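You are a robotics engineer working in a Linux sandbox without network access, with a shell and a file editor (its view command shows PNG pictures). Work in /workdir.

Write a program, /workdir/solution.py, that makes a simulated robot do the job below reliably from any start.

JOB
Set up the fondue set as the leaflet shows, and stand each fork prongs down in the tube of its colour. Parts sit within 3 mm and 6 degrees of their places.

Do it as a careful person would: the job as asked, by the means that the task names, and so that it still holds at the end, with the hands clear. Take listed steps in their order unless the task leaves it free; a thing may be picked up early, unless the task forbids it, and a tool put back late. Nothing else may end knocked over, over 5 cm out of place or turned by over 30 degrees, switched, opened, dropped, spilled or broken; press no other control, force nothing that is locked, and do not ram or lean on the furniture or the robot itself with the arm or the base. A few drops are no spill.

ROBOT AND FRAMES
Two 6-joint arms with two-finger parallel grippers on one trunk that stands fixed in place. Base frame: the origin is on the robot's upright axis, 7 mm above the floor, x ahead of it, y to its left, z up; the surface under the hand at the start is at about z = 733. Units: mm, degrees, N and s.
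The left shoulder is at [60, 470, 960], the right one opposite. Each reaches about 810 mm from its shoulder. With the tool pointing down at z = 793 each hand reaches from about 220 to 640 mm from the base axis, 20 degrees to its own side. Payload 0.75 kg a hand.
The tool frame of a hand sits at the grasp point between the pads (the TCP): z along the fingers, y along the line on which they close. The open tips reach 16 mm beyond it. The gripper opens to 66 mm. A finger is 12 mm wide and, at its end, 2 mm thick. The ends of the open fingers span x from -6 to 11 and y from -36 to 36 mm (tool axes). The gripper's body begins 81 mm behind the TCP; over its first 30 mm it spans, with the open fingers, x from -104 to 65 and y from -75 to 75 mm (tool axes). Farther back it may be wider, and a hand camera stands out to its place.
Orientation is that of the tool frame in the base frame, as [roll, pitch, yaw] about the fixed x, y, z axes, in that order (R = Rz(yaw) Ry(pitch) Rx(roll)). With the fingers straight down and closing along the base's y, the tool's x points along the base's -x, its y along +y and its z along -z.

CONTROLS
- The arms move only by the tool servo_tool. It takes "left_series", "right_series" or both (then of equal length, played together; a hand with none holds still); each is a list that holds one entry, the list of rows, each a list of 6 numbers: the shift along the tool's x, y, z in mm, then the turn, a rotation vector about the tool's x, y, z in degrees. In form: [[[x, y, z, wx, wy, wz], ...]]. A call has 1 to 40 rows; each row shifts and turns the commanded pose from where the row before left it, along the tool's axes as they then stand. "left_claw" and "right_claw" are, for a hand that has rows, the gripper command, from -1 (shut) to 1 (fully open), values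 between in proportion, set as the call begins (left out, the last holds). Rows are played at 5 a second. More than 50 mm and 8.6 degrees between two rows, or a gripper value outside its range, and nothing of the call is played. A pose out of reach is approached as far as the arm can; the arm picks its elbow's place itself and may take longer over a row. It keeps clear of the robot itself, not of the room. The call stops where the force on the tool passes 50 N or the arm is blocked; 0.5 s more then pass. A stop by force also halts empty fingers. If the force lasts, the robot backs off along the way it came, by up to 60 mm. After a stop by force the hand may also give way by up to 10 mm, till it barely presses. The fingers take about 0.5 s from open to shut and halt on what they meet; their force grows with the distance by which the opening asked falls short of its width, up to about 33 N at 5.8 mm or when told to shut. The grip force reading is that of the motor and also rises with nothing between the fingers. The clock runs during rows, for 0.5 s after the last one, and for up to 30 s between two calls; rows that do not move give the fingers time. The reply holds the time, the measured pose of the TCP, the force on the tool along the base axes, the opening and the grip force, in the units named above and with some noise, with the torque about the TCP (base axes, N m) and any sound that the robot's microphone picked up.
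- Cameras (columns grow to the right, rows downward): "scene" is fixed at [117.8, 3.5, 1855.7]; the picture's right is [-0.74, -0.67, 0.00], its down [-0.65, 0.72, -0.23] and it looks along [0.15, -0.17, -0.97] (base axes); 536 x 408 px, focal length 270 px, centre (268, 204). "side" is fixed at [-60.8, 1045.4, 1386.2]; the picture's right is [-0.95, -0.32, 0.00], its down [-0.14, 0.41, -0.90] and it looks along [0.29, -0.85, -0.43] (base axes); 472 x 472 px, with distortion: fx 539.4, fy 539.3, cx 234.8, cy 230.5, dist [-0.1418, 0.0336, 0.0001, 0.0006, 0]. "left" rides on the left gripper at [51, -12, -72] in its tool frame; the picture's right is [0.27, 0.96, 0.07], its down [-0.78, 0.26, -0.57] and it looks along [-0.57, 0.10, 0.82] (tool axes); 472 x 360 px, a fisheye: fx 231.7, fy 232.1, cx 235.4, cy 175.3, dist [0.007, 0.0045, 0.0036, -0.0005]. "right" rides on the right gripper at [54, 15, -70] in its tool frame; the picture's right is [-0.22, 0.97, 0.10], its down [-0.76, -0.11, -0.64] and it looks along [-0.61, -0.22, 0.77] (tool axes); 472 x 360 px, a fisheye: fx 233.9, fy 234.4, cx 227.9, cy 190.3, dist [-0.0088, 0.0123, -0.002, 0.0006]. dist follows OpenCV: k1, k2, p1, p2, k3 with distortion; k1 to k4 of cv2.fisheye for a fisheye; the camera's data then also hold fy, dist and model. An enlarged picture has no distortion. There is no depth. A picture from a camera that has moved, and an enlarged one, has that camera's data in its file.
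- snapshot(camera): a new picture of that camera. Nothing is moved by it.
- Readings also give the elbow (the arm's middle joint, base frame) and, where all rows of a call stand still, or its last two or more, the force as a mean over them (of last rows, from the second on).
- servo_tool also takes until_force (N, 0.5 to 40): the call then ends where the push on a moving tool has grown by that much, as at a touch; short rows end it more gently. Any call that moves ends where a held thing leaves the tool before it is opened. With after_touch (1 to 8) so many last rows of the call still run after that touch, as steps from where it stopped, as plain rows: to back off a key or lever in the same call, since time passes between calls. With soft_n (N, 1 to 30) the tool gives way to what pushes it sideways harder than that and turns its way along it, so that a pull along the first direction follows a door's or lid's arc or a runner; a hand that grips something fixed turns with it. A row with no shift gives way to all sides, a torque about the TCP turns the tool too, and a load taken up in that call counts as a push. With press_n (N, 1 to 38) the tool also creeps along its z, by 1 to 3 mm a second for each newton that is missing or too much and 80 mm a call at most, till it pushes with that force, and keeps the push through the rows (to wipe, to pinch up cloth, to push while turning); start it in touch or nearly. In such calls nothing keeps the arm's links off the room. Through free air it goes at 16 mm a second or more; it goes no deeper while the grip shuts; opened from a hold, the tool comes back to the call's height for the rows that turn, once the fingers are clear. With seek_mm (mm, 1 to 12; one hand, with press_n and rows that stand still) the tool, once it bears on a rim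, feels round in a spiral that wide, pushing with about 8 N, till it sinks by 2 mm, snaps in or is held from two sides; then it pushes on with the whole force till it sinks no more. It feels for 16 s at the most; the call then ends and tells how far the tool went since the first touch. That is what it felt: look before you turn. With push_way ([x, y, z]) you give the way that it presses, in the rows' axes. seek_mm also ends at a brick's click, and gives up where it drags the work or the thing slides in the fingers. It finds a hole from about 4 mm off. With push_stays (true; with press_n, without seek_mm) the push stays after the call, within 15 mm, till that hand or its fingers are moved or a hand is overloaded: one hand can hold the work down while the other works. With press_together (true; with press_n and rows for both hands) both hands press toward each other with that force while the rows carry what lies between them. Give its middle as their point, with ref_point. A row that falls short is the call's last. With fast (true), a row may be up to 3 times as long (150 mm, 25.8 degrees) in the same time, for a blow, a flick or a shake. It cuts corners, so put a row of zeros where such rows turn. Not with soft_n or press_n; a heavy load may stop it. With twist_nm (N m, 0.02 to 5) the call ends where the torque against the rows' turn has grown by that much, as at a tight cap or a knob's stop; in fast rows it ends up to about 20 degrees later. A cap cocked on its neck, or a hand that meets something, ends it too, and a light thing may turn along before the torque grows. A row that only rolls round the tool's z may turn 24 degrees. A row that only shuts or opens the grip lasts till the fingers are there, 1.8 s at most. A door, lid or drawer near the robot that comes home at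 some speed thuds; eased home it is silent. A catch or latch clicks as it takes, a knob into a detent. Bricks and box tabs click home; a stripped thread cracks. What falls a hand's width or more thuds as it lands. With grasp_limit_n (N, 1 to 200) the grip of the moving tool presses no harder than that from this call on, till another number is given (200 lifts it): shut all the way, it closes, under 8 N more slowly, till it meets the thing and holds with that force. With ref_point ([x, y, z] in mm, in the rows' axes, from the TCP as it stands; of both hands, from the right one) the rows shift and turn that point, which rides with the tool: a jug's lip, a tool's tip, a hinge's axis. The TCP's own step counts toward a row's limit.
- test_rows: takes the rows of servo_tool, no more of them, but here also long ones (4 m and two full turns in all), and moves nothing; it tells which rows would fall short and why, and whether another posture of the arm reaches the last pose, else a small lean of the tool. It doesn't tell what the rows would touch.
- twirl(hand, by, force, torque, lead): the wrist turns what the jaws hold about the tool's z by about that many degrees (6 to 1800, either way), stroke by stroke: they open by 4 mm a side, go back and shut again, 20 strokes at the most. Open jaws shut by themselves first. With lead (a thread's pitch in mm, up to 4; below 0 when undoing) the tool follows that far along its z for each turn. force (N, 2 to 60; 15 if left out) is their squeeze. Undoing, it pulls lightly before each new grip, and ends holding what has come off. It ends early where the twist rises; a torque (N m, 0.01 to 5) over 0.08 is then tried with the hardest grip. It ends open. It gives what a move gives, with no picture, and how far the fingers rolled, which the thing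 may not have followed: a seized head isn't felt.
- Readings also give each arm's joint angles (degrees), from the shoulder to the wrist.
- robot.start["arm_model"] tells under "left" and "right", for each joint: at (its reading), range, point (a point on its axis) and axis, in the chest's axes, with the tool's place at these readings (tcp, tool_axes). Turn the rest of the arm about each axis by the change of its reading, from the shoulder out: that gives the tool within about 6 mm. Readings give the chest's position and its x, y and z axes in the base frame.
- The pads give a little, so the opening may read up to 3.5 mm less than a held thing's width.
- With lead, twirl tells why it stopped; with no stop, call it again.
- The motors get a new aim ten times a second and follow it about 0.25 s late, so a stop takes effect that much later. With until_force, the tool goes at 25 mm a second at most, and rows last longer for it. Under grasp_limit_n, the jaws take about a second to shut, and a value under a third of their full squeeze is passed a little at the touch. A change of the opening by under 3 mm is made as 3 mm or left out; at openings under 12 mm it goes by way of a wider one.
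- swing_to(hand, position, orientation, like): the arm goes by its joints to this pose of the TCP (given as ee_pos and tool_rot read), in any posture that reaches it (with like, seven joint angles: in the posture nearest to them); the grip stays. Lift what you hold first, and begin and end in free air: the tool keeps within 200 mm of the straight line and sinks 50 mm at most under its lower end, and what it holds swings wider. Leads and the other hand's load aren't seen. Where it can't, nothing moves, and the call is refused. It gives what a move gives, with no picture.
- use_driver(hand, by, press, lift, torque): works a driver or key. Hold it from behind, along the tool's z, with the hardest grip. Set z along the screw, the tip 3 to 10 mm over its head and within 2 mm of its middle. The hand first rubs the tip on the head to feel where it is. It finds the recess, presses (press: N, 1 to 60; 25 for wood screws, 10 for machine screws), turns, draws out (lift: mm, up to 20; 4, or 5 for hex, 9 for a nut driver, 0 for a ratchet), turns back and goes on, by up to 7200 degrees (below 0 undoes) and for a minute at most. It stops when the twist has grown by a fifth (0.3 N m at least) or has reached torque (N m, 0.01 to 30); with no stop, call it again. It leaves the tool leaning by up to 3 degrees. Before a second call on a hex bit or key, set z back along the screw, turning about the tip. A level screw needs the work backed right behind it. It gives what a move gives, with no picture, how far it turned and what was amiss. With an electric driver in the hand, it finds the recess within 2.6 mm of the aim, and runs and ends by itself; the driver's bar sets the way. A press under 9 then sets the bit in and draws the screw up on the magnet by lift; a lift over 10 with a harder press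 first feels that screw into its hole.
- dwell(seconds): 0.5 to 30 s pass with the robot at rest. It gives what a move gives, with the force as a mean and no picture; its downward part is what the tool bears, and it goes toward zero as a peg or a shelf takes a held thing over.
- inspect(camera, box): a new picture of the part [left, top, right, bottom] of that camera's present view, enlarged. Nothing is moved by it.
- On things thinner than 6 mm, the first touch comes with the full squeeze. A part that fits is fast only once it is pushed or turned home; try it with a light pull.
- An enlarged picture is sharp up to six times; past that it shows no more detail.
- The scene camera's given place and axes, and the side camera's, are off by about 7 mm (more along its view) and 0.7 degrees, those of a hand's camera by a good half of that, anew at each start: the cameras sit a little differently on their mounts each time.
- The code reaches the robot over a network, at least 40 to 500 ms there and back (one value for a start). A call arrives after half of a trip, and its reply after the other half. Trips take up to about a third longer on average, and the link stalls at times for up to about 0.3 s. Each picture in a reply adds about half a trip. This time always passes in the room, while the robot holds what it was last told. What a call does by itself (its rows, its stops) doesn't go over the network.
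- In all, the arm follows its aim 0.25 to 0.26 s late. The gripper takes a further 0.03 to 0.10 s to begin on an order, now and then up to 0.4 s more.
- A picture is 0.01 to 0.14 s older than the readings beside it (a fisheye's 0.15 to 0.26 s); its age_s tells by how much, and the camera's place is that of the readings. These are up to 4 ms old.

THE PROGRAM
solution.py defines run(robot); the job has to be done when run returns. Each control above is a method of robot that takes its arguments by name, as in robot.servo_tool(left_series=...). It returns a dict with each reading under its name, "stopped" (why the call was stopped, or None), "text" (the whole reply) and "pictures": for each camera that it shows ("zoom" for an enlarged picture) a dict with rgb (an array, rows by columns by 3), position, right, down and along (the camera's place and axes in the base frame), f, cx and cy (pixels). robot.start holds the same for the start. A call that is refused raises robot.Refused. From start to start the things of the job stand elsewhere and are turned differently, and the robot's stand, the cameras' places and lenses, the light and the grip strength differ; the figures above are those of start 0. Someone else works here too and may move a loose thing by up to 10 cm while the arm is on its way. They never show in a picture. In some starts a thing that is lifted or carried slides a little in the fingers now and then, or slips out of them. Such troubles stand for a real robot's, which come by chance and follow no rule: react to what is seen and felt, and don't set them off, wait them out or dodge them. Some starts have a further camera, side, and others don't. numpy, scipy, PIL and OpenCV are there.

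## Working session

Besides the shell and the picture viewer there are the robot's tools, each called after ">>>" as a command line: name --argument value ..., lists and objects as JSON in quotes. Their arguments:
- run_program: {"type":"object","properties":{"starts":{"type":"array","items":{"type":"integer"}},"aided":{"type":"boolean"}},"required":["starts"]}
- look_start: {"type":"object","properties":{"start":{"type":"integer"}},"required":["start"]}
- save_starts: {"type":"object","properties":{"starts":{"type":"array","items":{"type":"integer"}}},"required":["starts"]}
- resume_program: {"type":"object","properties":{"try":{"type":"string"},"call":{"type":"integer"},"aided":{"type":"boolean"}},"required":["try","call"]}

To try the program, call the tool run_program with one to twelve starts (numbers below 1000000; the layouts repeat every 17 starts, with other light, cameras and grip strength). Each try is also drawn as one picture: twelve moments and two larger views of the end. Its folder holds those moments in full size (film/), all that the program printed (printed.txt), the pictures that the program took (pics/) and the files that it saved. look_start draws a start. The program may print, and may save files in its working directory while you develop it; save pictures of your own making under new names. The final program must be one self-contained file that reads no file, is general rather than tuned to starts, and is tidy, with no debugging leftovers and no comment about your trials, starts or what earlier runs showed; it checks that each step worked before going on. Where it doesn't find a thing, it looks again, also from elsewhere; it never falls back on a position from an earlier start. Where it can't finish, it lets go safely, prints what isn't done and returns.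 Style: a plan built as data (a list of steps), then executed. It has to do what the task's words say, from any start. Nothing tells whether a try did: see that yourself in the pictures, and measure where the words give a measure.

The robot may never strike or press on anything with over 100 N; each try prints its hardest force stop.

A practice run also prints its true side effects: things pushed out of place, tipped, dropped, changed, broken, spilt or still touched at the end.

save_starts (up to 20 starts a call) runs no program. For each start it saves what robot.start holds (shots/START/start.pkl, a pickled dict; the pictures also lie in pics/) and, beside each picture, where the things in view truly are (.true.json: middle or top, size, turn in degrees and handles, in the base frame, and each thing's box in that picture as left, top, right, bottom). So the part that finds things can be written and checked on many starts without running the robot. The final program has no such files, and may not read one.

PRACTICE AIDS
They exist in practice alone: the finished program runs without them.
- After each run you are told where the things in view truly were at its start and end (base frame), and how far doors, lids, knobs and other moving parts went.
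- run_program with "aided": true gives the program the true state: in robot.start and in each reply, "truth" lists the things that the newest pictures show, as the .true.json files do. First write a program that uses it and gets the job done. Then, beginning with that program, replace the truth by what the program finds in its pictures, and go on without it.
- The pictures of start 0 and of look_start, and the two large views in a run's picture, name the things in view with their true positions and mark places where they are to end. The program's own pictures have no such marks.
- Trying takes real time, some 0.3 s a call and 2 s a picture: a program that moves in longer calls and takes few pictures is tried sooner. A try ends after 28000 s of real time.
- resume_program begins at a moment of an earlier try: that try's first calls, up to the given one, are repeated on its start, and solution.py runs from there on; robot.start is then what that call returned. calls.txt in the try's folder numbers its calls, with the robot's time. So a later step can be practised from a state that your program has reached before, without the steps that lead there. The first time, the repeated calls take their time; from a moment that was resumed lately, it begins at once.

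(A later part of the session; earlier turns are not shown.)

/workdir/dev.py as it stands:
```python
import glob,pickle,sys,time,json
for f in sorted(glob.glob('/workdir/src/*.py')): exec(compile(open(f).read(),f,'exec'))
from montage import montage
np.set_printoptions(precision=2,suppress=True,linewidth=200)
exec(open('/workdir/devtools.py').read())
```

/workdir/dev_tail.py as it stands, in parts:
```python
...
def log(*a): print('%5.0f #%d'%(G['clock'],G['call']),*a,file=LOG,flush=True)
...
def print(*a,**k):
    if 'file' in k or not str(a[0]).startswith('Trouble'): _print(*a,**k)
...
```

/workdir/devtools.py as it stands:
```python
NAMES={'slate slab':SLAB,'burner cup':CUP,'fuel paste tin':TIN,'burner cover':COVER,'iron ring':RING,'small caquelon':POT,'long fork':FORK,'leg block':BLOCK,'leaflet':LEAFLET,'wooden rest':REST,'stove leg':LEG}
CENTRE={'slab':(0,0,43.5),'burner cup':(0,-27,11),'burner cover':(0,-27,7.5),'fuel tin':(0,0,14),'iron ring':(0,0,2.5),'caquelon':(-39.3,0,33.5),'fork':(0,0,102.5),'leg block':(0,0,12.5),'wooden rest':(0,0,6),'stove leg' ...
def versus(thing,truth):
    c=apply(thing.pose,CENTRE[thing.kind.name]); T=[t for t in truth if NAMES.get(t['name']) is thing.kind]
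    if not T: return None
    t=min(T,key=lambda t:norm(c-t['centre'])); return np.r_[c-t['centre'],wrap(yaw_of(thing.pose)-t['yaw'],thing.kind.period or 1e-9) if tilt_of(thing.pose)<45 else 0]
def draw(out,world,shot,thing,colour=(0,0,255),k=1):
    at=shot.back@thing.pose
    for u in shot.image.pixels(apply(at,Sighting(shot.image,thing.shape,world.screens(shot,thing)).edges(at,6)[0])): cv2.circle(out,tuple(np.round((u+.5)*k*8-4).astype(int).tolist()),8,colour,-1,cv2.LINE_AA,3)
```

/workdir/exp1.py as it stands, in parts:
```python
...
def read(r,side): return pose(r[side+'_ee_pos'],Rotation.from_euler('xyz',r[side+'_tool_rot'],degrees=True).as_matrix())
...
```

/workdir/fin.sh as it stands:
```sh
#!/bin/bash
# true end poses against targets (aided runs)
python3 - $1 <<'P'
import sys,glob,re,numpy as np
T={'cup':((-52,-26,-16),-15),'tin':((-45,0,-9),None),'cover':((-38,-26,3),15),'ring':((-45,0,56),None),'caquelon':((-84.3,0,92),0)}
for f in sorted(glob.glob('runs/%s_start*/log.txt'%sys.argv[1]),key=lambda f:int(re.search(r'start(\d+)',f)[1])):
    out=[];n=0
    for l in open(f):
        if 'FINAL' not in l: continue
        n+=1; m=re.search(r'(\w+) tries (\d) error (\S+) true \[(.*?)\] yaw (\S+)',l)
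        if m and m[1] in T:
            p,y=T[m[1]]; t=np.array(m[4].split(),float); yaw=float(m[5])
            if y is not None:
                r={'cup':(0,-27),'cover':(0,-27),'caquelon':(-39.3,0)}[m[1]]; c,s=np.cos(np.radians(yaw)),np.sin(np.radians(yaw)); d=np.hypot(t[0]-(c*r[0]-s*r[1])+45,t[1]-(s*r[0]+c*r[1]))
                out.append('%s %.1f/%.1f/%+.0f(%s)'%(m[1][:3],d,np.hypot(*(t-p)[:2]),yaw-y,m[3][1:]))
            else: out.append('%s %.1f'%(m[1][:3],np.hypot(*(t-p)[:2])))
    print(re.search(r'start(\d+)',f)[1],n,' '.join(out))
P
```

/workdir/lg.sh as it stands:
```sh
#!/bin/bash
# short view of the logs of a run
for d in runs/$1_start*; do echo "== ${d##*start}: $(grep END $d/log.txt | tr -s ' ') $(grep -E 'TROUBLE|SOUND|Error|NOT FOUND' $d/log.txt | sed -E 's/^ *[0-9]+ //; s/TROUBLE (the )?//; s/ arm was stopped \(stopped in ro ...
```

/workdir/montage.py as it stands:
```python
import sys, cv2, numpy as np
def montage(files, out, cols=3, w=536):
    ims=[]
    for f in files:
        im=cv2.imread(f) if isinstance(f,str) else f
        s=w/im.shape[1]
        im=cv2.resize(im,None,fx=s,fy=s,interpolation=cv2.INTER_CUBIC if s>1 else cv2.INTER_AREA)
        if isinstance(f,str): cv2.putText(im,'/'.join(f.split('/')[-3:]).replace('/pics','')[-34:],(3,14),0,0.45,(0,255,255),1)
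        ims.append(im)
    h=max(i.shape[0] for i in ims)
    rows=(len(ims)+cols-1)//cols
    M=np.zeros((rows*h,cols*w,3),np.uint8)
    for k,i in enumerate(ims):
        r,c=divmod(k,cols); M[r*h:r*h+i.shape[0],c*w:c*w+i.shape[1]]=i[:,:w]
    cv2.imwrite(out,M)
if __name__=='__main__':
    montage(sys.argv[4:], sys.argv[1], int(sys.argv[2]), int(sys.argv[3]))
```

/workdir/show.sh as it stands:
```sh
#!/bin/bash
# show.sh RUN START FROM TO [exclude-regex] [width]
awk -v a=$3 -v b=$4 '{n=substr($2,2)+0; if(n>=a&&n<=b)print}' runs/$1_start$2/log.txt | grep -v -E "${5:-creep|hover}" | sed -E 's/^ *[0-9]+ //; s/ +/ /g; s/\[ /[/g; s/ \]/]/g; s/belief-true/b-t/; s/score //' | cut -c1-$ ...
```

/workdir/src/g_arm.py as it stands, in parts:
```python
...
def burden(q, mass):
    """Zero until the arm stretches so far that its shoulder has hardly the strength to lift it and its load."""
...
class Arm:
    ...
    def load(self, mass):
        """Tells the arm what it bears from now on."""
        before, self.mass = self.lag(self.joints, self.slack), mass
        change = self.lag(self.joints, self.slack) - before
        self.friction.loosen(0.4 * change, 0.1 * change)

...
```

```bash
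cd /workdir && ./lg.sh 030; ./fin.sh 030
```

```text
== 0:  2163 #1380 END real 2091 #928 red fork doesn't go into its place;
    tin 0.47  offers+20
== 1:  1710 #1056 END real 1577 
     offers+4
== 11:  1803 #1095 END real 1662 
   bloc 3.1/2.6;  cov 0.49  offers+4
== 15:  2016 #1409 END real 1911 #564 stove leg doesn't go into its place;#1234 yellow fork isn't where it was;
     offers+14
== 2:  1293 #921 END real 1246 #36 slab isn't where it was;#333 there is no way to grip the stove leg and to put it in ;#342 there is no way to grip the stove leg and to put it in ;#506 there is no way to grip the stove leg and to put it in ;#515 there is no way to grip the stove leg and to put it in ;#524 there is no way to grip the stove leg and to put it in ;#533 there is no way to grip the stove leg and to put it in ;
     offers+2
== 3:  1363 #1015 END real 1411 
    cov 0.65  offers+5
== 5:  1788 #1054 END real 1616 #185 burner cover isn't where it was;#492 right stop 9 slip;
     offers+0
== 6:  2365 #1271 END real 2092 #229 burner cover isn't where it was;
   cup* 0.1/1.2;  cov 0.93 cov 0.50  offers+9
== 7:  1706 #1140 END real 1644 
    blu 0.55  offers+0
== 9:  1478 #1023 END real 1502 
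     offers+1
0 12 cup 1.2/1.2/+0(.37) tin 1.1 cov 0.6/0.5/+0(.22) rin 1.1 caq 1.3/1.8/-1(.24)
1 12 cup 0.3/0.5/+1(.29) tin 1.3 cov 0.5/0.4/+0(.35) rin 1.1 caq 1.2/0.7/+1(.35)
2 9 cup 1.0/1.6/-3(.54) tin 1.2 cov 0.2/0.2/+0(.34)
3 12 cup 1.2/0.4/-2(.21) tin 1.0 cov 0.4/1.3/+2(.65) rin 1.1 caq 0.2/0.6/-1(.34)
5 12 cup 0.7/0.7/+0(.28) tin 0.2 cov 0.4/0.4/-1(.15) rin 0.2 caq 1.0/0.3/+1(.30)
6 12 cup 1.2/1.9/-2(.31) tin 1.4 cov 1.5/1.5/+0(.46) rin 1.4 caq 0.4/0.4/+0(.42)
7 12 cup 0.5/0.9/-1(.18) tin 1.0 cov 1.2/1.2/+0(.10) rin 1.3 caq 0.7/0.7/+0(.16)
9 12 cup 0.4/0.5/-1(.29) tin 1.4 cov 1.5/1.4/+0(.17) rin 1.6 caq 1.1/1.7/-1(.21)
11 12 cup 0.5/0.5/+0(.44) tin 1.0 cov 2.5/2.5/+0(.49) rin 1.0 caq 0.9/0.9/+0(.20)
15 12 cup 0.6/0.6/+0(.29) tin 1.3 cov 1.1/1.6/+4(.51) rin 0.2 caq 0.3/0.6/+1(.35)
```

```bash
cd /workdir && python3 - <<'E'
import pickle
st=pickle.load(open('runs/030_start2/start.pkl','rb'))
m=st['arm_model']['right']
print([j['range'] for j in (m['joints'] if isinstance(m,dict) else m)])
E
./show.sh 030 2 15 75 'creep|hover|grip|find' 150 | head -24; grep -l "slab isn't" runs/02[4-9]*/log.txt | while read f; do echo $f $(grep "slab isn't" $f | awk '{print $2}' | head -4); done; cat t_sat.py
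```

```text
#21 mount [-2.5 0.5 -2.3 0.3 0.4 -0.4]
#24 pic 1 slab 0.55 len 2617 d [6.4 9.5 -13.7 2.4 -3.3 1.] 
#25 travel right err [-0.5 -0.6 -0.4] q [53 23 99 -52 40 4] open 66.0
#27 pic 2 slab 0.07 len 2249 d [-11.6 -11.5 0.9 -0.7 1.4 2.6] MISS
#36 TROUBLE the slab isn't where it was
#49 survey slab 0.03/3080, leaf 0.67/1665, caqu 0.67/1316, ring 0.74/1122, rest 0.64/670, bloc 0.58/526, cove 0.80/778, cup 0.85/603, tin 0.84/430, re
#50 travel right err [-0.5 -0.2 -0.6] q [10 41 83 65 55 -32] open 66.0
#59 mount [-2.7 0.5 -2.4 0.3 0.5 -0.4]
#62 pic 4 slab 0.54 len 2963 d [-1.1 -0.1 0.6 0.1 0.5 0.2] 
#63 travel right err [-1. -0.2 -1.3] q [52 34 83 -48 42 79] open 66.0
#65 pic 5 slab 0.60 len 2683 d [1.5 -0.8 -1.1 -0.3 -0.6 -0.1] 
#66 travel right err [0.1 0.4 1.2] q [60 49 66 -63 66 -15] open 66.0
#68 pic 6 slab 0.61 len 2763 d [0.8 0.1 0.6 0.2 -0.2 -0.3] 
#68 calib right off [-0.6 -0.4 0.6 2.7 1.9 1.1] base [2.4 -1.7 0.2 -0.1 0.2 -0.] cam [-2.8 0.2 -2.3 0.1 0.6 -0.4] sd [0.2 0.1 0.2 0.1 0.1 0.1]
#70 travel left err [-1.5 -0.5 1.9] q [-24 45 71 -65 49 55] open 66.0
runs/024_start2/log.txt #60
runs/024_start3/log.txt #23
runs/027_start8/log.txt #23 Trouble("the the
runs/029_start12/log.txt #701
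runs/029_start13/log.txt #805
runs/029_start14/log.txt #525 #567 #854 #899
runs/029_start15/log.txt #71
runs/029_start16/log.txt #826 #882
runs/029_start8/log.txt #769 #835 #1002 #1070
exec(open('dev.py').read())
import re
def feats(q,lev):
    F=chain(q); h=unit(F[4,:3,3]*[1,1,0]); return F[2,:3,3]@h,F[4,:3,3]@h,F[6,:3,2]@h,abs(lev)
for f in sorted(sum([glob.glob('runs/%s*/moves.pkl'%r) for r in sys.argv[1:]],[])):
    M=pickle.load(open(f,'rb')); out=f[5:8]+'/'+f[14:16].strip('/')
    stops=[int(m[1]) for l in open(f.replace('moves.pkl','log.txt')) if (m:=re.search(r'#(\d+) TROUBLE.*the force on',l))]
    for held in('iron ring','caquelon'):
        up=[m for m in M if m['held']==held and m['goal'][1]-m['q0'][1]<-.7]
        if not up: continue
        own=lambda m:np.dot(feats(m['q0'],0),(.0094,.0153,.88,0))
        ok=[m for m in up if m['q'][1]-m['goal'][1]<.6]; bad=[m for m in M if m['held']==held and m.get('call',0)+1 in stops]
        dn=[m for m in M if m['held']==held and m['free'] and abs(m['slack'][1])>.9 and abs(m['q'][1]-m['goal'][1])<.5]
        b=max(ok,key=own); out+='  %s ok %.2f/%d'%(held[-4:],own(b),abs(b['lev'][1]))+''.join(' BAD %.2f/%d'%(own(m),abs(m['lev'][1])) for m in bad[:1])
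    e=[m for m in M if m['held'] not in('iron ring','caquelon') and m['goal'][1]-m['q0'][1]<-.7 and m['q'][1]-m['goal'][1]<.6]
    print(out,' light %.2f'%max(map(own,e)))Traceback (most recent call last):
  File "<stdin>", line 4, in <module>
KeyError: 'joints'
```

```bash
cd /workdir && python3 - <<'E'
import pickle
st=pickle.load(open('runs/030_start2/start.pkl','rb'))
print(st['arm_model']['right']['range'])
E
cat > t_tq.py <<'E'
exec(open('dev.py').read())
MASS={k.name:k.mass for k in NAMES.values()}; MASS['']=0
def tq(q,m): return 10.7+(burden(q,m)/1.6)**.25
R=[]
for f in sorted(sum([glob.glob('runs/%s*/moves.pkl'%r) for r in sys.argv[1:]],[])):
    for m in pickle.load(open(f,'rb')):
        if m['goal'][1]-m['q0'][1]<-.7 and tq(m['q0'],MASS[m['held']])>11.8: R.append((tq(m['q0'],MASS[m['held']]),f[5:8]+'/'+f[14:16].strip('/'),m['held'][-4:],m['q0'][1:3].round(),'lift %.1f miss %.2f'%(m['goal'][1]-m['q0'][1],m['q'][1]-m['goal'][1]),m['F'][:3].round()))
for r in sorted(R,key=lambda r:-r[0])[:14]: print('%.2f'%r[0],*r[1:])
E
python3 t_tq.py 029 030; for r in 024_start2 024_start3 027_start8; do grep "find slab" runs/$r/log.txt | cut -c1-60 | head -3; done
```

```text
[[-175.0, 175.0], [-104.0, 70.0], [0.0, 0.0], [2.0, 178.0], [-175.0, 175.0], [-105.0, 126.0], [-175.0, 175.0]]
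12.92 029/10 elon [56. 59.] lift -4.4 miss 3.01 [ 28.   0. -27.]
12.84 029/10 elon [55. 59.] lift -15.6 miss 0.89 [ 20.  -0. -12.]
12.49 029/15 elon [43. 62.] lift -1.1 miss 0.26 [ 23.  23. -10.]
12.46 029/11 elon [43. 60.] lift -1.0 miss 0.92 [ -1.  -2. -14.]
12.46 029/11 elon [45. 59.] lift -0.9 miss 1.00 [ 30.  28. -16.]
12.45 029/11 elon [43. 61.] lift -0.7 miss 0.65 [ 34.  30. -15.]
12.45 029/11 elon [43. 62.] lift -0.8 miss 0.91 [ 27.  22. -18.]
12.45 029/11 elon [45. 59.] lift -1.5 miss 1.34 [  1.   2. -16.]
12.42 029/15 elon [44. 60.] lift -0.9 miss 0.73 [ 28.  26. -12.]
12.36 029/11  [62. 44.] lift -3.8 miss -0.09 [ 0.  0. -8.]
12.33 029/15 elon [43. 63.] lift -0.8 miss 0.74 [ 26.  23. -16.]
12.33 029/15 elon [43. 63.] lift -0.9 miss 0.86 [ 22.  19. -15.]
12.33 029/15 elon [43. 63.] lift -1.9 miss 1.03 [  1.   2. -13.]
12.30 029/11  [58. 42.] lift -74.3 miss 0.08 [  9. -10.   6.]
    5 #11 find slab (array([ 561.3, -101.3,  747.9]), 0, 'tr
    6 #14 find slab (array([530. , -91.2, 744.5]), 0, 'true 
    6 #12 find slab (array([548.9, -90.8, 745.6]), 0, 'true 
```

```bash
cd /workdir && ./show.sh 030 0 760 850 'creep|slab|survey|find' 150 | tail -42 | grep -v -E "pic .* d \[-?0\.[01]? -?0\.[01]? -?0\.[01]? "
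```

```text
#791 pic 194 red fork 0.74 len 107 d [-2. -1.1 0.3 -0.7 1.3 -0.6] 
#791 red fork tilt 3.7 true [117. -68.7 194.5] yaw -148 tilt 4 b-t [1.4 1.9 -0.5] inhand [-140.5 -1. 80.] sd [2.1 0.9 0.3]
#792 pic 195 red fork 0.60 len 289 d [0.5 0.2 1.8 0.1 -0.5 2.2] 
#792 red fork tilt 3.5 true [117. -68.7 194.5] yaw -148 tilt 4 b-t [1.1 1.5 1.3]
#793 red fork tilt 3.5 true [117. -68.7 194.5] yaw -148 tilt 4 b-t [1.1 1.5 1.3] inhand [-139.5 -0.9 77.9] sd [1.2 0.5 0.7]
#801 hover 72.5 [1.6 3.6 72.8]
#803 sink [5. 6.6 70.2]
#805 hover 77 [-1.3 -0.8 75.7]
#807 pic 197 red fork 0.74 len 107 d [-0.4 0.2 -1.8 0.1 0.4 -1.8] 
#807 red fork tilt 0.5 true [110.2 -66.9 194.5] yaw -150 tilt 0 b-t [1.8 1.5 -1.1] inhand [-140.7 -0.6 79.6] sd [2.1 0.9 0.3]
#808 pic 198 red fork 0.65 len 285 d [2. 0.4 0.3 0.3 -1.2 0.9] 
#808 red fork tilt 0.7 true [110.2 -66.9 194.5] yaw -150 tilt 0 b-t [0.3 0.2 -1.]
#809 red fork tilt 0.8 true [110.2 -66.9 194.5] yaw -150 tilt 0 b-t [0.3 0.2 -1.] inhand [-142.4 0.6 76.] sd [0.5 0.2 0.3]
#810 hover 72.5 [-0.5 0.4 72.]
#813 sink [0.4 1.4 68.4]
#817 hover 77 [-1. -0.2 75.7]
#819 pic 200 red fork 0.78 len 108 d [-1.7 -0.6 0.2 -0.4 1.1 -1.] 
#819 red fork tilt 1.9 true [111.1 -66.4 196.5] yaw -150 tilt 2 b-t [1.9 1.2 -0.9] inhand [-140.8 -0.6 79.3] sd [2. 0.8 0.3]
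#820 red fork tilt 2.1 true [111.1 -66.4 196.5] yaw -150 tilt 2 b-t [1.9 1.4 -0.8]
#821 red fork tilt 2.1 true [111.1 -66.4 196.5] yaw -150 tilt 2 b-t [1.9 1.4 -0.8] inhand [-140.6 -1. 79.3] sd [0.5 0.2 0.3]
#824 hover 72.5 [0.3 -0.4 72.6]
#827 sink [2.6 2.8 68.5]
#830 hover 77 [1.1 -0.8 77.6]
#832 red fork tilt 0.9 true [111.7 -69.5 198.5] yaw -149 tilt 1 b-t [2.1 1.6 -0.9] inhand [-140.7 -1. 79.2] sd [0.6 0.4 0.3]
#833 pic 204 red fork 0.65 len 272 d [2.7 1.2 1.3 1.1 -2.6 0.8] 
#833 red fork tilt 3.4 true [111.7 -69.5 198.5] yaw -149 tilt 1 b-t [0.5 -0.7 0.3]
#834 red fork tilt 3.4 true [111.7 -69.5 198.5] yaw -149 tilt 1 b-t [0.5 -0.6 0.3] inhand [-142.5 2.1 71.8] sd [1.6 0.7 0.8]
#837 hover 72.5 [0. -0.1 71.5]
#846 sink [1.4 1.2 3.6]
#848 pic 206 red fork 0.75 len 110 d [-2.5 -0.9 -1.3 -0.9 2.4 -0.7] 
#848 red fork tilt 3.1 true [121.2 -64. 122.5] yaw -149 tilt 3 b-t [2. 1.1 -0.6] inhand [-141.2 -0.5 78.6] sd [2.2 0.9 0.3]
#849 pic 207 red fork 0.78 len 325 d [2.6 1. 1.7 0.5 -1.2 0.9] 
#849 red fork tilt 2.1 true [121.2 -64. 122.5] yaw -149 tilt 3 b-t [0.3 -1.2 0.9]
#850 red fork tilt 2.1 true [121.2 -64. 122.5] yaw -149 tilt 3 b-t [0.2 -1.2 0.9] inhand [-142.7 1. 74.8] sd [0.3 0.1 0.1]
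#850 entered False 4.0 9.7
```

```bash
cd /workdir && python3 montage.py /tmp/m.png 4 380 runs/030_start0/o{197,198,199,204}.jpg; ./show.sh 030 0 740 790 'creep|survey|find|hover' 150 | tail -22; grep -E "pic (196|199|201|202|205) " runs/030_start0/log.txt | cut -c1-100
```

```text
#742 pic 188 red fork 0.73 len 107 d [-1.6 -0.5 0.1 -0.3 1. -0.9] 
#742 red fork tilt 2.2 true [119.3 -68.6 200.5] yaw -148 tilt 2 b-t [1.8 1. -1.5] inhand [-140.3 -0.2 80.5] sd [2. 0.9 0.3]
#743 pic 189 slab 0.58 len 548 d [-0.1 0. -0.1 0. 0. -0.] 
#743 pic 189 red fork 0.66 len 283 d [1.7 0.3 0.2 0.3 -1. 0.8] 
#743 red fork tilt 2.0 true [119.3 -68.6 200.5] yaw -148 tilt 2 b-t [0.6 -0.2 -1.4]
#744 pic 190 slab 0.69 len 66 d [-0.2 0. 0.1 0. 0. 0.] 
#744 pic 190 red fork 0.00 len 0 d [0. 0. 0. 0. 0. 0.] MISS
#744 red fork tilt 2.0 true [119.3 -68.6 200.5] yaw -148 tilt 2 b-t [0.7 -0.1 -1.4] inhand [-141.7 0.7 77.4] sd [0.5 0.2 0.3]
#756 sink [4.4 5.2 68.2]
#766 pic 191 red fork 0.75 len 107 d [-2. -0.7 0.2 -0.4 1.3 -0.8] 
#766 red fork tilt 2.6 true [119.3 -68.6 199.5] yaw -148 tilt 2 b-t [1.9 1.2 -1.4] inhand [-139.8 -0.7 81.3] sd [2. 0.9 0.3]
#767 pic 192 slab 0.58 len 550 d [-0.1 -0.1 -0. -0. 0. 0.] 
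#767 pic 192 red fork 0.62 len 281 d [2.5 0.8 0.1 0.6 -1.7 0.5] 
#767 red fork tilt 2.1 true [119.3 -68.6 199.5] yaw -148 tilt 2 b-t [0.1 -0.9 -1.6]
#768 pic 193 slab 0.70 len 68 d [-0.3 0.1 0.1 0. 0. 0.] 
#768 pic 193 red fork 0.00 len 0 d [-0. -0. -0. 0. 0. 0.] MISS
#768 red fork tilt 2.1 true [119.3 -68.6 199.5] yaw -148 tilt 2 b-t [0.1 -1. -1.7] inhand [-142.5 1.3 76.] sd [0.9 0.4 0.3]
#781 sink [3.3 4.8 68.]
 1281 #793    pic 196 slab score 0.63 len 57 d [ 0.  -0.1 -0.1 -0.  -0.  -0. ] 
 1281 #793    pic 196 red fork score 0.00 len 0 d [0. 0. 0. 0. 0. 0.] MISS
 1310 #809    pic 199 slab score 0.73 len 75 d [-0.  0. -0.  0. -0. -0.] 
 1310 #809    pic 199 red fork score 0.00 len 0 d [0. 0. 0. 0. 0. 0.] MISS
 1325 #820    pic 201 slab score 0.58 len 542 d [-0.  -0.1 -0.1 -0.  -0.   0. ] 
 1325 #820    pic 201 red fork score 0.59 len 292 d [-0.  -0.1  0.1 -0.2  0.1  1. ] 
 1325 #821    pic 202 slab score 0.68 len 54 d [-0.2  0.   0.1  0.   0.   0. ] 
 1325 #821    pic 202 red fork score 0.00 len 0 d [-0. -0. -0.  0.  0.  0.] MISS
 1343 #834    pic 205 slab score 0.76 len 88 d [ 0.1 -0.  -0.1 -0.  -0.  -0. ] 
 1343 #834    pic 205 red fork score 0.00 len 0 d [-0. -0. -0.  0.  0.  0.] MISS
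```

View /tmp/m.png

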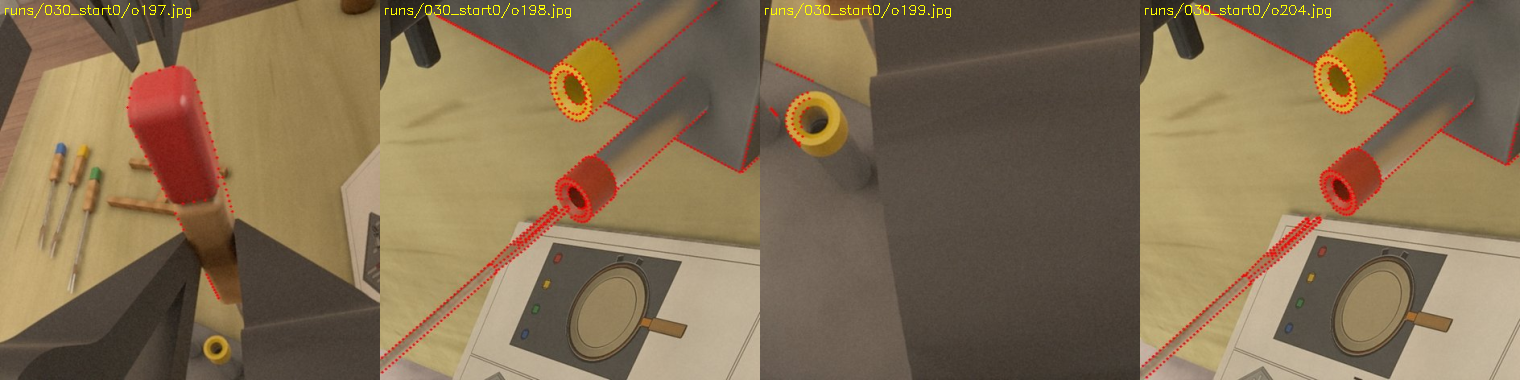

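```bash
cd /workdir && ./show.sh 030 15 330 470 'creep|survey|find|slab|pic' 125 | sed 's/stove //' | head -44
```

```text
#331 hover 30 [4.4 -0.2 32.]
#333 leg tilt 2.6 true [-47.2 70.2 94.5] yaw -132 tilt 2 b-t [1.1 1.4 -1.1]
#334 leg tilt 2.4 true [-47.2 70.2 94.5] yaw -132 tilt 2 b-t [0.8 1. -1.2]
#342 hover 25.5 [3.4 0.6 28.9]
#346 sink [6.9 2. 22.9]
#354 hover 30 [5.2 -0.9 28.2]
#356 leg tilt 2.6 true [-46.2 71.2 90.5] yaw -133 tilt 2 b-t [0.7 1.1 -0.7]
#357 leg tilt 2.6 true [-46.2 71.2 90.5] yaw -133 tilt 2 b-t [0.3 0.8 -0.8]
#365 hover 25.5 [4.9 0.1 26.1]
#369 sink [7.3 1.6 23.2]
#377 hover 30 [4.7 0. 33.8]
#379 leg tilt 2.8 true [-48.2 71.2 96.5] yaw -133 tilt 3 b-t [1.5 0.9 -1.]
#380 leg tilt 2.8 true [-48.2 71.2 96.5] yaw -133 tilt 3 b-t [1. 0.5 -1.]
#388 hover 25.5 [3. -2.2 26.6]
#391 sink [6.9 2.4 23.1]
#399 hover 30 [5.6 -2.9 28.5]
#401 leg tilt 3.1 true [-45.3 72.2 90.5] yaw -134 tilt 3 b-t [1.4 1. -0.4]
#402 leg tilt 3.0 true [-45.3 72.2 90.5] yaw -134 tilt 3 b-t [1.2 0.9 -0.2]
#410 hover 25.5 [4.9 -2.2 27.4]
#414 sink [8.9 0.1 23.3]
#422 hover 30 [6.3 -0.9 29.9]
#424 leg tilt 2.6 true [-46.3 73.2 92.5] yaw -134 tilt 2 b-t [0.7 0.4 -0.8]
#425 leg tilt 2.6 true [-46.3 73.2 92.5] yaw -134 tilt 2 b-t [0.4 0.2 -0.8]
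#433 hover 25.5 [3.9 0.1 25.9]
#437 sink [10.1 0.8 23.4]
#445 hover 30 [6.5 -1.8 27.7]
#447 leg tilt 3.2 true [-46.3 73.2 89.5] yaw -135 tilt 3 b-t [1.3 0.7 -0.3]
#448 leg tilt 3.2 true [-46.3 73.2 89.5] yaw -135 tilt 3 b-t [0.9 0.4 0.1]
#456 hover 25.5 [7.6 -0.3 24.2]
#458 sink [9.4 1. 23.6]
#466 hover 30 [8.3 -2.1 32.4]
#468 leg tilt 3.1 true [-45.3 75.2 94.5] yaw -135 tilt 3 b-t [0.6 0.8 -0.6]
#469 leg tilt 3.0 true [-45.3 75.2 94.5] yaw -135 tilt 3 b-t [0.4 0.6 -0.6]
```

```bash
cd /workdir && ./show.sh 030 15 300 346 'survey|find|slab|pic|tilt' 125 | sed 's/stove //' | tail -32; ./show.sh 030 15 564 640 'survey|find|slab|pic|tilt|creep|hover|grip|straight' 125
```

```text
#317 creep err [1.8 1.6 3.1] 0.8 sl 0+0++- open 10.7
#318 creep err [2.3 -1. 4.1] 1.3 sl 000++- open 10.7
#318 hover 25.5 [2.3 -1. 29.6]
#319 creep err [2.7 0.1 2.8] 1.3 sl 0+00-0 open 10.7
#320 creep err [4.8 0.4 6.7] 0.8 sl 0+0-0+ open 10.7
#321 creep err [3.7 -1.2 3.3] 1.4 sl 0+0++- open 10.7
#322 creep err [4.1 0.9 7.4] 1.1 sl ++0-++ open 10.7
#323 creep err [5.1 2.3 10.] 0.7 sl 0+0+0- open 10.7
#323 sink [5.1 2.3 23.4]
#324 creep err [1.4 4.7 1.6] 2.2 sl +0-++- open 10.7
#325 creep err [4.7 -3.4 -1.8] 3.3 sl 00+-++ open 10.7
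#326 creep err [4.9 1.9 2.7] 2.3 sl 000+-- open 10.7
#327 creep err [4.9 0.3 3.1] 2.7 sl 000++- open 10.7
#328 creep err [4.7 1.4 2.4] 2.4 sl 00+--+ open 10.7
#329 creep err [4.4 0.5 1.5] 2.7 sl 000++- open 10.7
#330 creep err [4.3 -0.1 1.9] 2.8 sl 000++- open 10.7
#331 creep err [4.4 -0.2 2.] 2.8 sl 000++- open 10.7
#331 hover 30 [4.4 -0.2 32.]
#335 creep err [4.3 -0.1 -0.4] 1.8 sl 00+--+ open 10.7
#336 creep err [2. 0.6 -1.7] 2.0 sl 000++- open 10.7
#337 creep err [3.5 -0.3 -1.1] 2.0 sl 000-0+ open 10.7
#338 creep err [2. -0.3 -1.] 2.1 sl 000++- open 10.7
#339 creep err [3. 2.6 -0.3] 1.4 sl 000--+ open 10.7
#340 creep err [3.4 0.7 -0.6] 1.8 sl 000++- open 10.7
#341 creep err [3.2 -0. 2.2] 2.3 sl 000++- open 10.7
#342 creep err [3.4 0.6 3.4] 2.3 sl 000++- open 10.7
#342 hover 25.5 [3.4 0.6 28.9]
#343 creep err [5.9 -0.1 2.5] 2.3 sl 0+0-0+ open 10.7
#344 creep err [4.9 -0.4 2.4] 2.5 sl 0+0+0- open 10.7
#345 creep err [7.8 1.4 7.2] 1.1 sl 00+--+ open 10.7
#346 creep err [6.9 2. 10.] 1.0 sl 0+0++- open 10.7
#346 sink [6.9 2. 22.9]
#564 sink [3.8 1.2 23.5]
#564 TROUBLE the stove leg doesn't go into its place
#568 travel right err [2.7 -0. 3.1] q [57 35 101 -53 79 -37] open 10.7
#576 sink [2.1 -0.1 0.1]
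#592 MOVE stove leg right cost 14.5 grasp 10 final real 856
#593 travel right err [-0. 0.6 0.5] q [55 44 87 -50 97 145] open 25.7
#602 sink [0.5 0.2 0.6]
#608 travel right err [2.8 -0.9 1.8] q [35 56 57 74 23 -87] open 10.8
#609 travel left err [0.5 -0.1 -3.1] q [-16 40 77 -64 53 54] open 23.5
#624 sink [-0.2 -0.5 2.4]
#627 entered True 1.6 0.4
#628 sink [-0.4 -0.4 -0.6]
```

```bash
cd /workdir && cat > cov.sh <<'E'
#!/bin/bash
# cov.sh RUN START NAME LINES
a=$(grep -n "DONE.* $3" runs/$1_start$2/log.txt | head -1 | cut -d: -f1); head -$a runs/$1_start$2/log.txt | grep "MOVE " | grep -v survey| tail -1 | cut -c7-70; sed -n "$((a-120)),${a}p" runs/$1_start$2/log.txt | grep -v -E "${5:-pic|creep}" | sed -E 's/^ *[0-9]+ //; s/ +/ /g; s/\[ /[/g; s/ \]/]/g; s/belief-true/b-t/; s/score //; s/burner //; s/ open.*//' | cut -c1-105 | tail -$4; echo
E
chmod +x cov.sh; ./cov.sh 030 6 cover 22; ./cov.sh 030 15 cover 15;  ./cov.sh 030 3 cover 11; grep -h "DONE burner cover" runs/030_start11/log.txt | tr -s ' '
```

```text
#241 MOVE burner cover right cost 2.6 grasp 11 final real 455
#269 hover 12.5 [0.3 0.1 13.8]
#273 sink [-0.8 0.4 1.5]
#275 cover tilt 2.2 true [-39.4 -25.4 48.5] yaw 15 tilt 2 b-t [0.3 -0.1 -1.1]
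#277 cover tilt 1.5 true [-39.4 -25.4 48.5] yaw 15 tilt 2 b-t [0.3 -0.1 -0.9]
#277 entered True 1.3 1.0
#282 hover 2 [1. 1.2 2.5]
#285 sink [1.3 1.8 0.4]
#287 cover tilt 1.5 true [-40.3 -24.3 48.5] yaw 15 tilt 2 b-t [0.3 0.3 -1.6]
#289 cover tilt 1.4 true [-40.3 -24.3 48.5] yaw 15 tilt 2 b-t [0.2 0.3 -1.4]
#294 hover 2 [1.1 2.1 1.1]
#294 sink [1.1 2.1 1.1]
#296 cover tilt 1.4 true [-40.3 -24.3 49.5] yaw 14 tilt 2 b-t [-0.4 0.1 -1.5]
#298 cover tilt 1.4 true [-40.3 -24.3 49.5] yaw 14 tilt 2 b-t [0.1 0.1 -1.4]
#303 hover 2 [1.1 2.1 1.]
#303 sink [1.1 2.1 1.]
#305 cover tilt 1.4 true [-40.3 -24.3 48.5] yaw 14 tilt 2 b-t [-0.4 0.1 -0.6]
#307 cover tilt 1.5 true [-40.3 -24.3 48.5] yaw 14 tilt 2 b-t [0.1 0.1 -0.5]
#308 grip 23.1 -> 23.0 0.2
#309 straight err [1.6 0.4 1.9] 0.4
#311 cover tilt 0.2 true [-40.3 -24.3 46.5] yaw 14 tilt 0 b-t [0.3 0.2 -1.2]
#312 cover tilt 0.3 true [-40.3 -24.3 46.5] yaw 14 tilt 0 b-t [0. 0.2 -1.]
#312 DONE cover error 0.93 [-1.1 2.5 -1. 0. 0.1 -1.2] true [-40.3 -24.3 46.5] yaw 14 tilt 0 b-t [-0. 0.2 

#215 MOVE burner cover right cost 2.1 grasp 8 final real 361
#253 cover tilt 0.2 true [-36.5 -27.6 46.5] yaw 15 tilt 0 b-t [0. 0.5 -1.1]
#253 entered True -0.9 1.4
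#254 hover 2 [0.5 0.4 3.]
#255 sink [-0.4 -0.5 -0.9]
#257 cover tilt 0.2 true [-37.5 -27.7 46.5] yaw 16 tilt 0 b-t [0.3 0.5 -0.9]
#259 cover tilt 0.3 true [-37.5 -27.7 46.5] yaw 16 tilt 0 b-t [0.5 0.3 -0.9]
#262 hover 2 [-0.3 0.4 3.3]
#264 sink [0. -0.6 0.4]
#266 cover tilt 0.4 true [-37.5 -26.7 47.5] yaw 16 tilt 1 b-t [0.7 0. -1.1]
#268 cover tilt 0.5 true [-37.5 -26.7 47.5] yaw 16 tilt 1 b-t [0.6 -0. -1.3]
#269 grip 23.2 -> 23.1 0.1
#270 straight err [1.9 2.1 5.1] 0.6
#272 cover tilt 0.2 true [-37.5 -26.7 46.5] yaw 16 tilt 0 b-t [0.4 0.1 -0.9]
#273 cover tilt 0.3 true [-37.5 -26.7 46.5] yaw 16 tilt 0 b-t [0.6 0.1 -1.]
#273 DONE cover error 0.34 [0.6 -0.7 -1. -0. -0.1 0.5] true [-37.5 -26.7 46.5] yaw 16 tilt 0 b-t [0.5 0.1

#238 MOVE burner cover right cost 5.3 grasp 82 final real 364
#277 cover tilt 0.3 true [-37.7 -26. 47.5] yaw 15 tilt 0 b-t [0.8 -0.5 -0.3]
#277 entered True 0.8 1.2
#279 hover 2 [0. -0.3 1.4]
#280 sink [-0.8 -0.2 0.6]
#282 cover tilt 0.3 true [-37.7 -25. 47.5] yaw 14 tilt 0 b-t [0.1 -1.1 -0.6]
#284 cover tilt 0.4 true [-37.7 -26. 47.5] yaw 14 tilt 0 b-t [-0.2 0.1 -0.9]
#285 grip 33.4 -> 33.4 0.0
#286 straight err [-0.2 0.3 -0.1] 0.3
#288 cover tilt 0.2 true [-36.6 -27. 46.5] yaw 18 tilt 0 b-t [-0.3 -0.4 -1.2]
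#289 cover tilt 0.2 true [-36.6 -27. 46.5] yaw 18 tilt 0 b-t [-0.3 -0.6 -1.1]
#289 DONE cover error 0.65 [-0.8 -1.8 -1.1 -0.1 -0. 3.1] true [-36.6 -27. 46.5] yaw 18 tilt 0 b-t [-0.3 -

 422 #260 DONE burner cover error 0.49 [-1.3 0.5 -1. -0.1 -0.2 -0.4] true [-39. -26. 46.5] yaw 15 tilt 0 belief-true [-0.6 0. -0.9]
```

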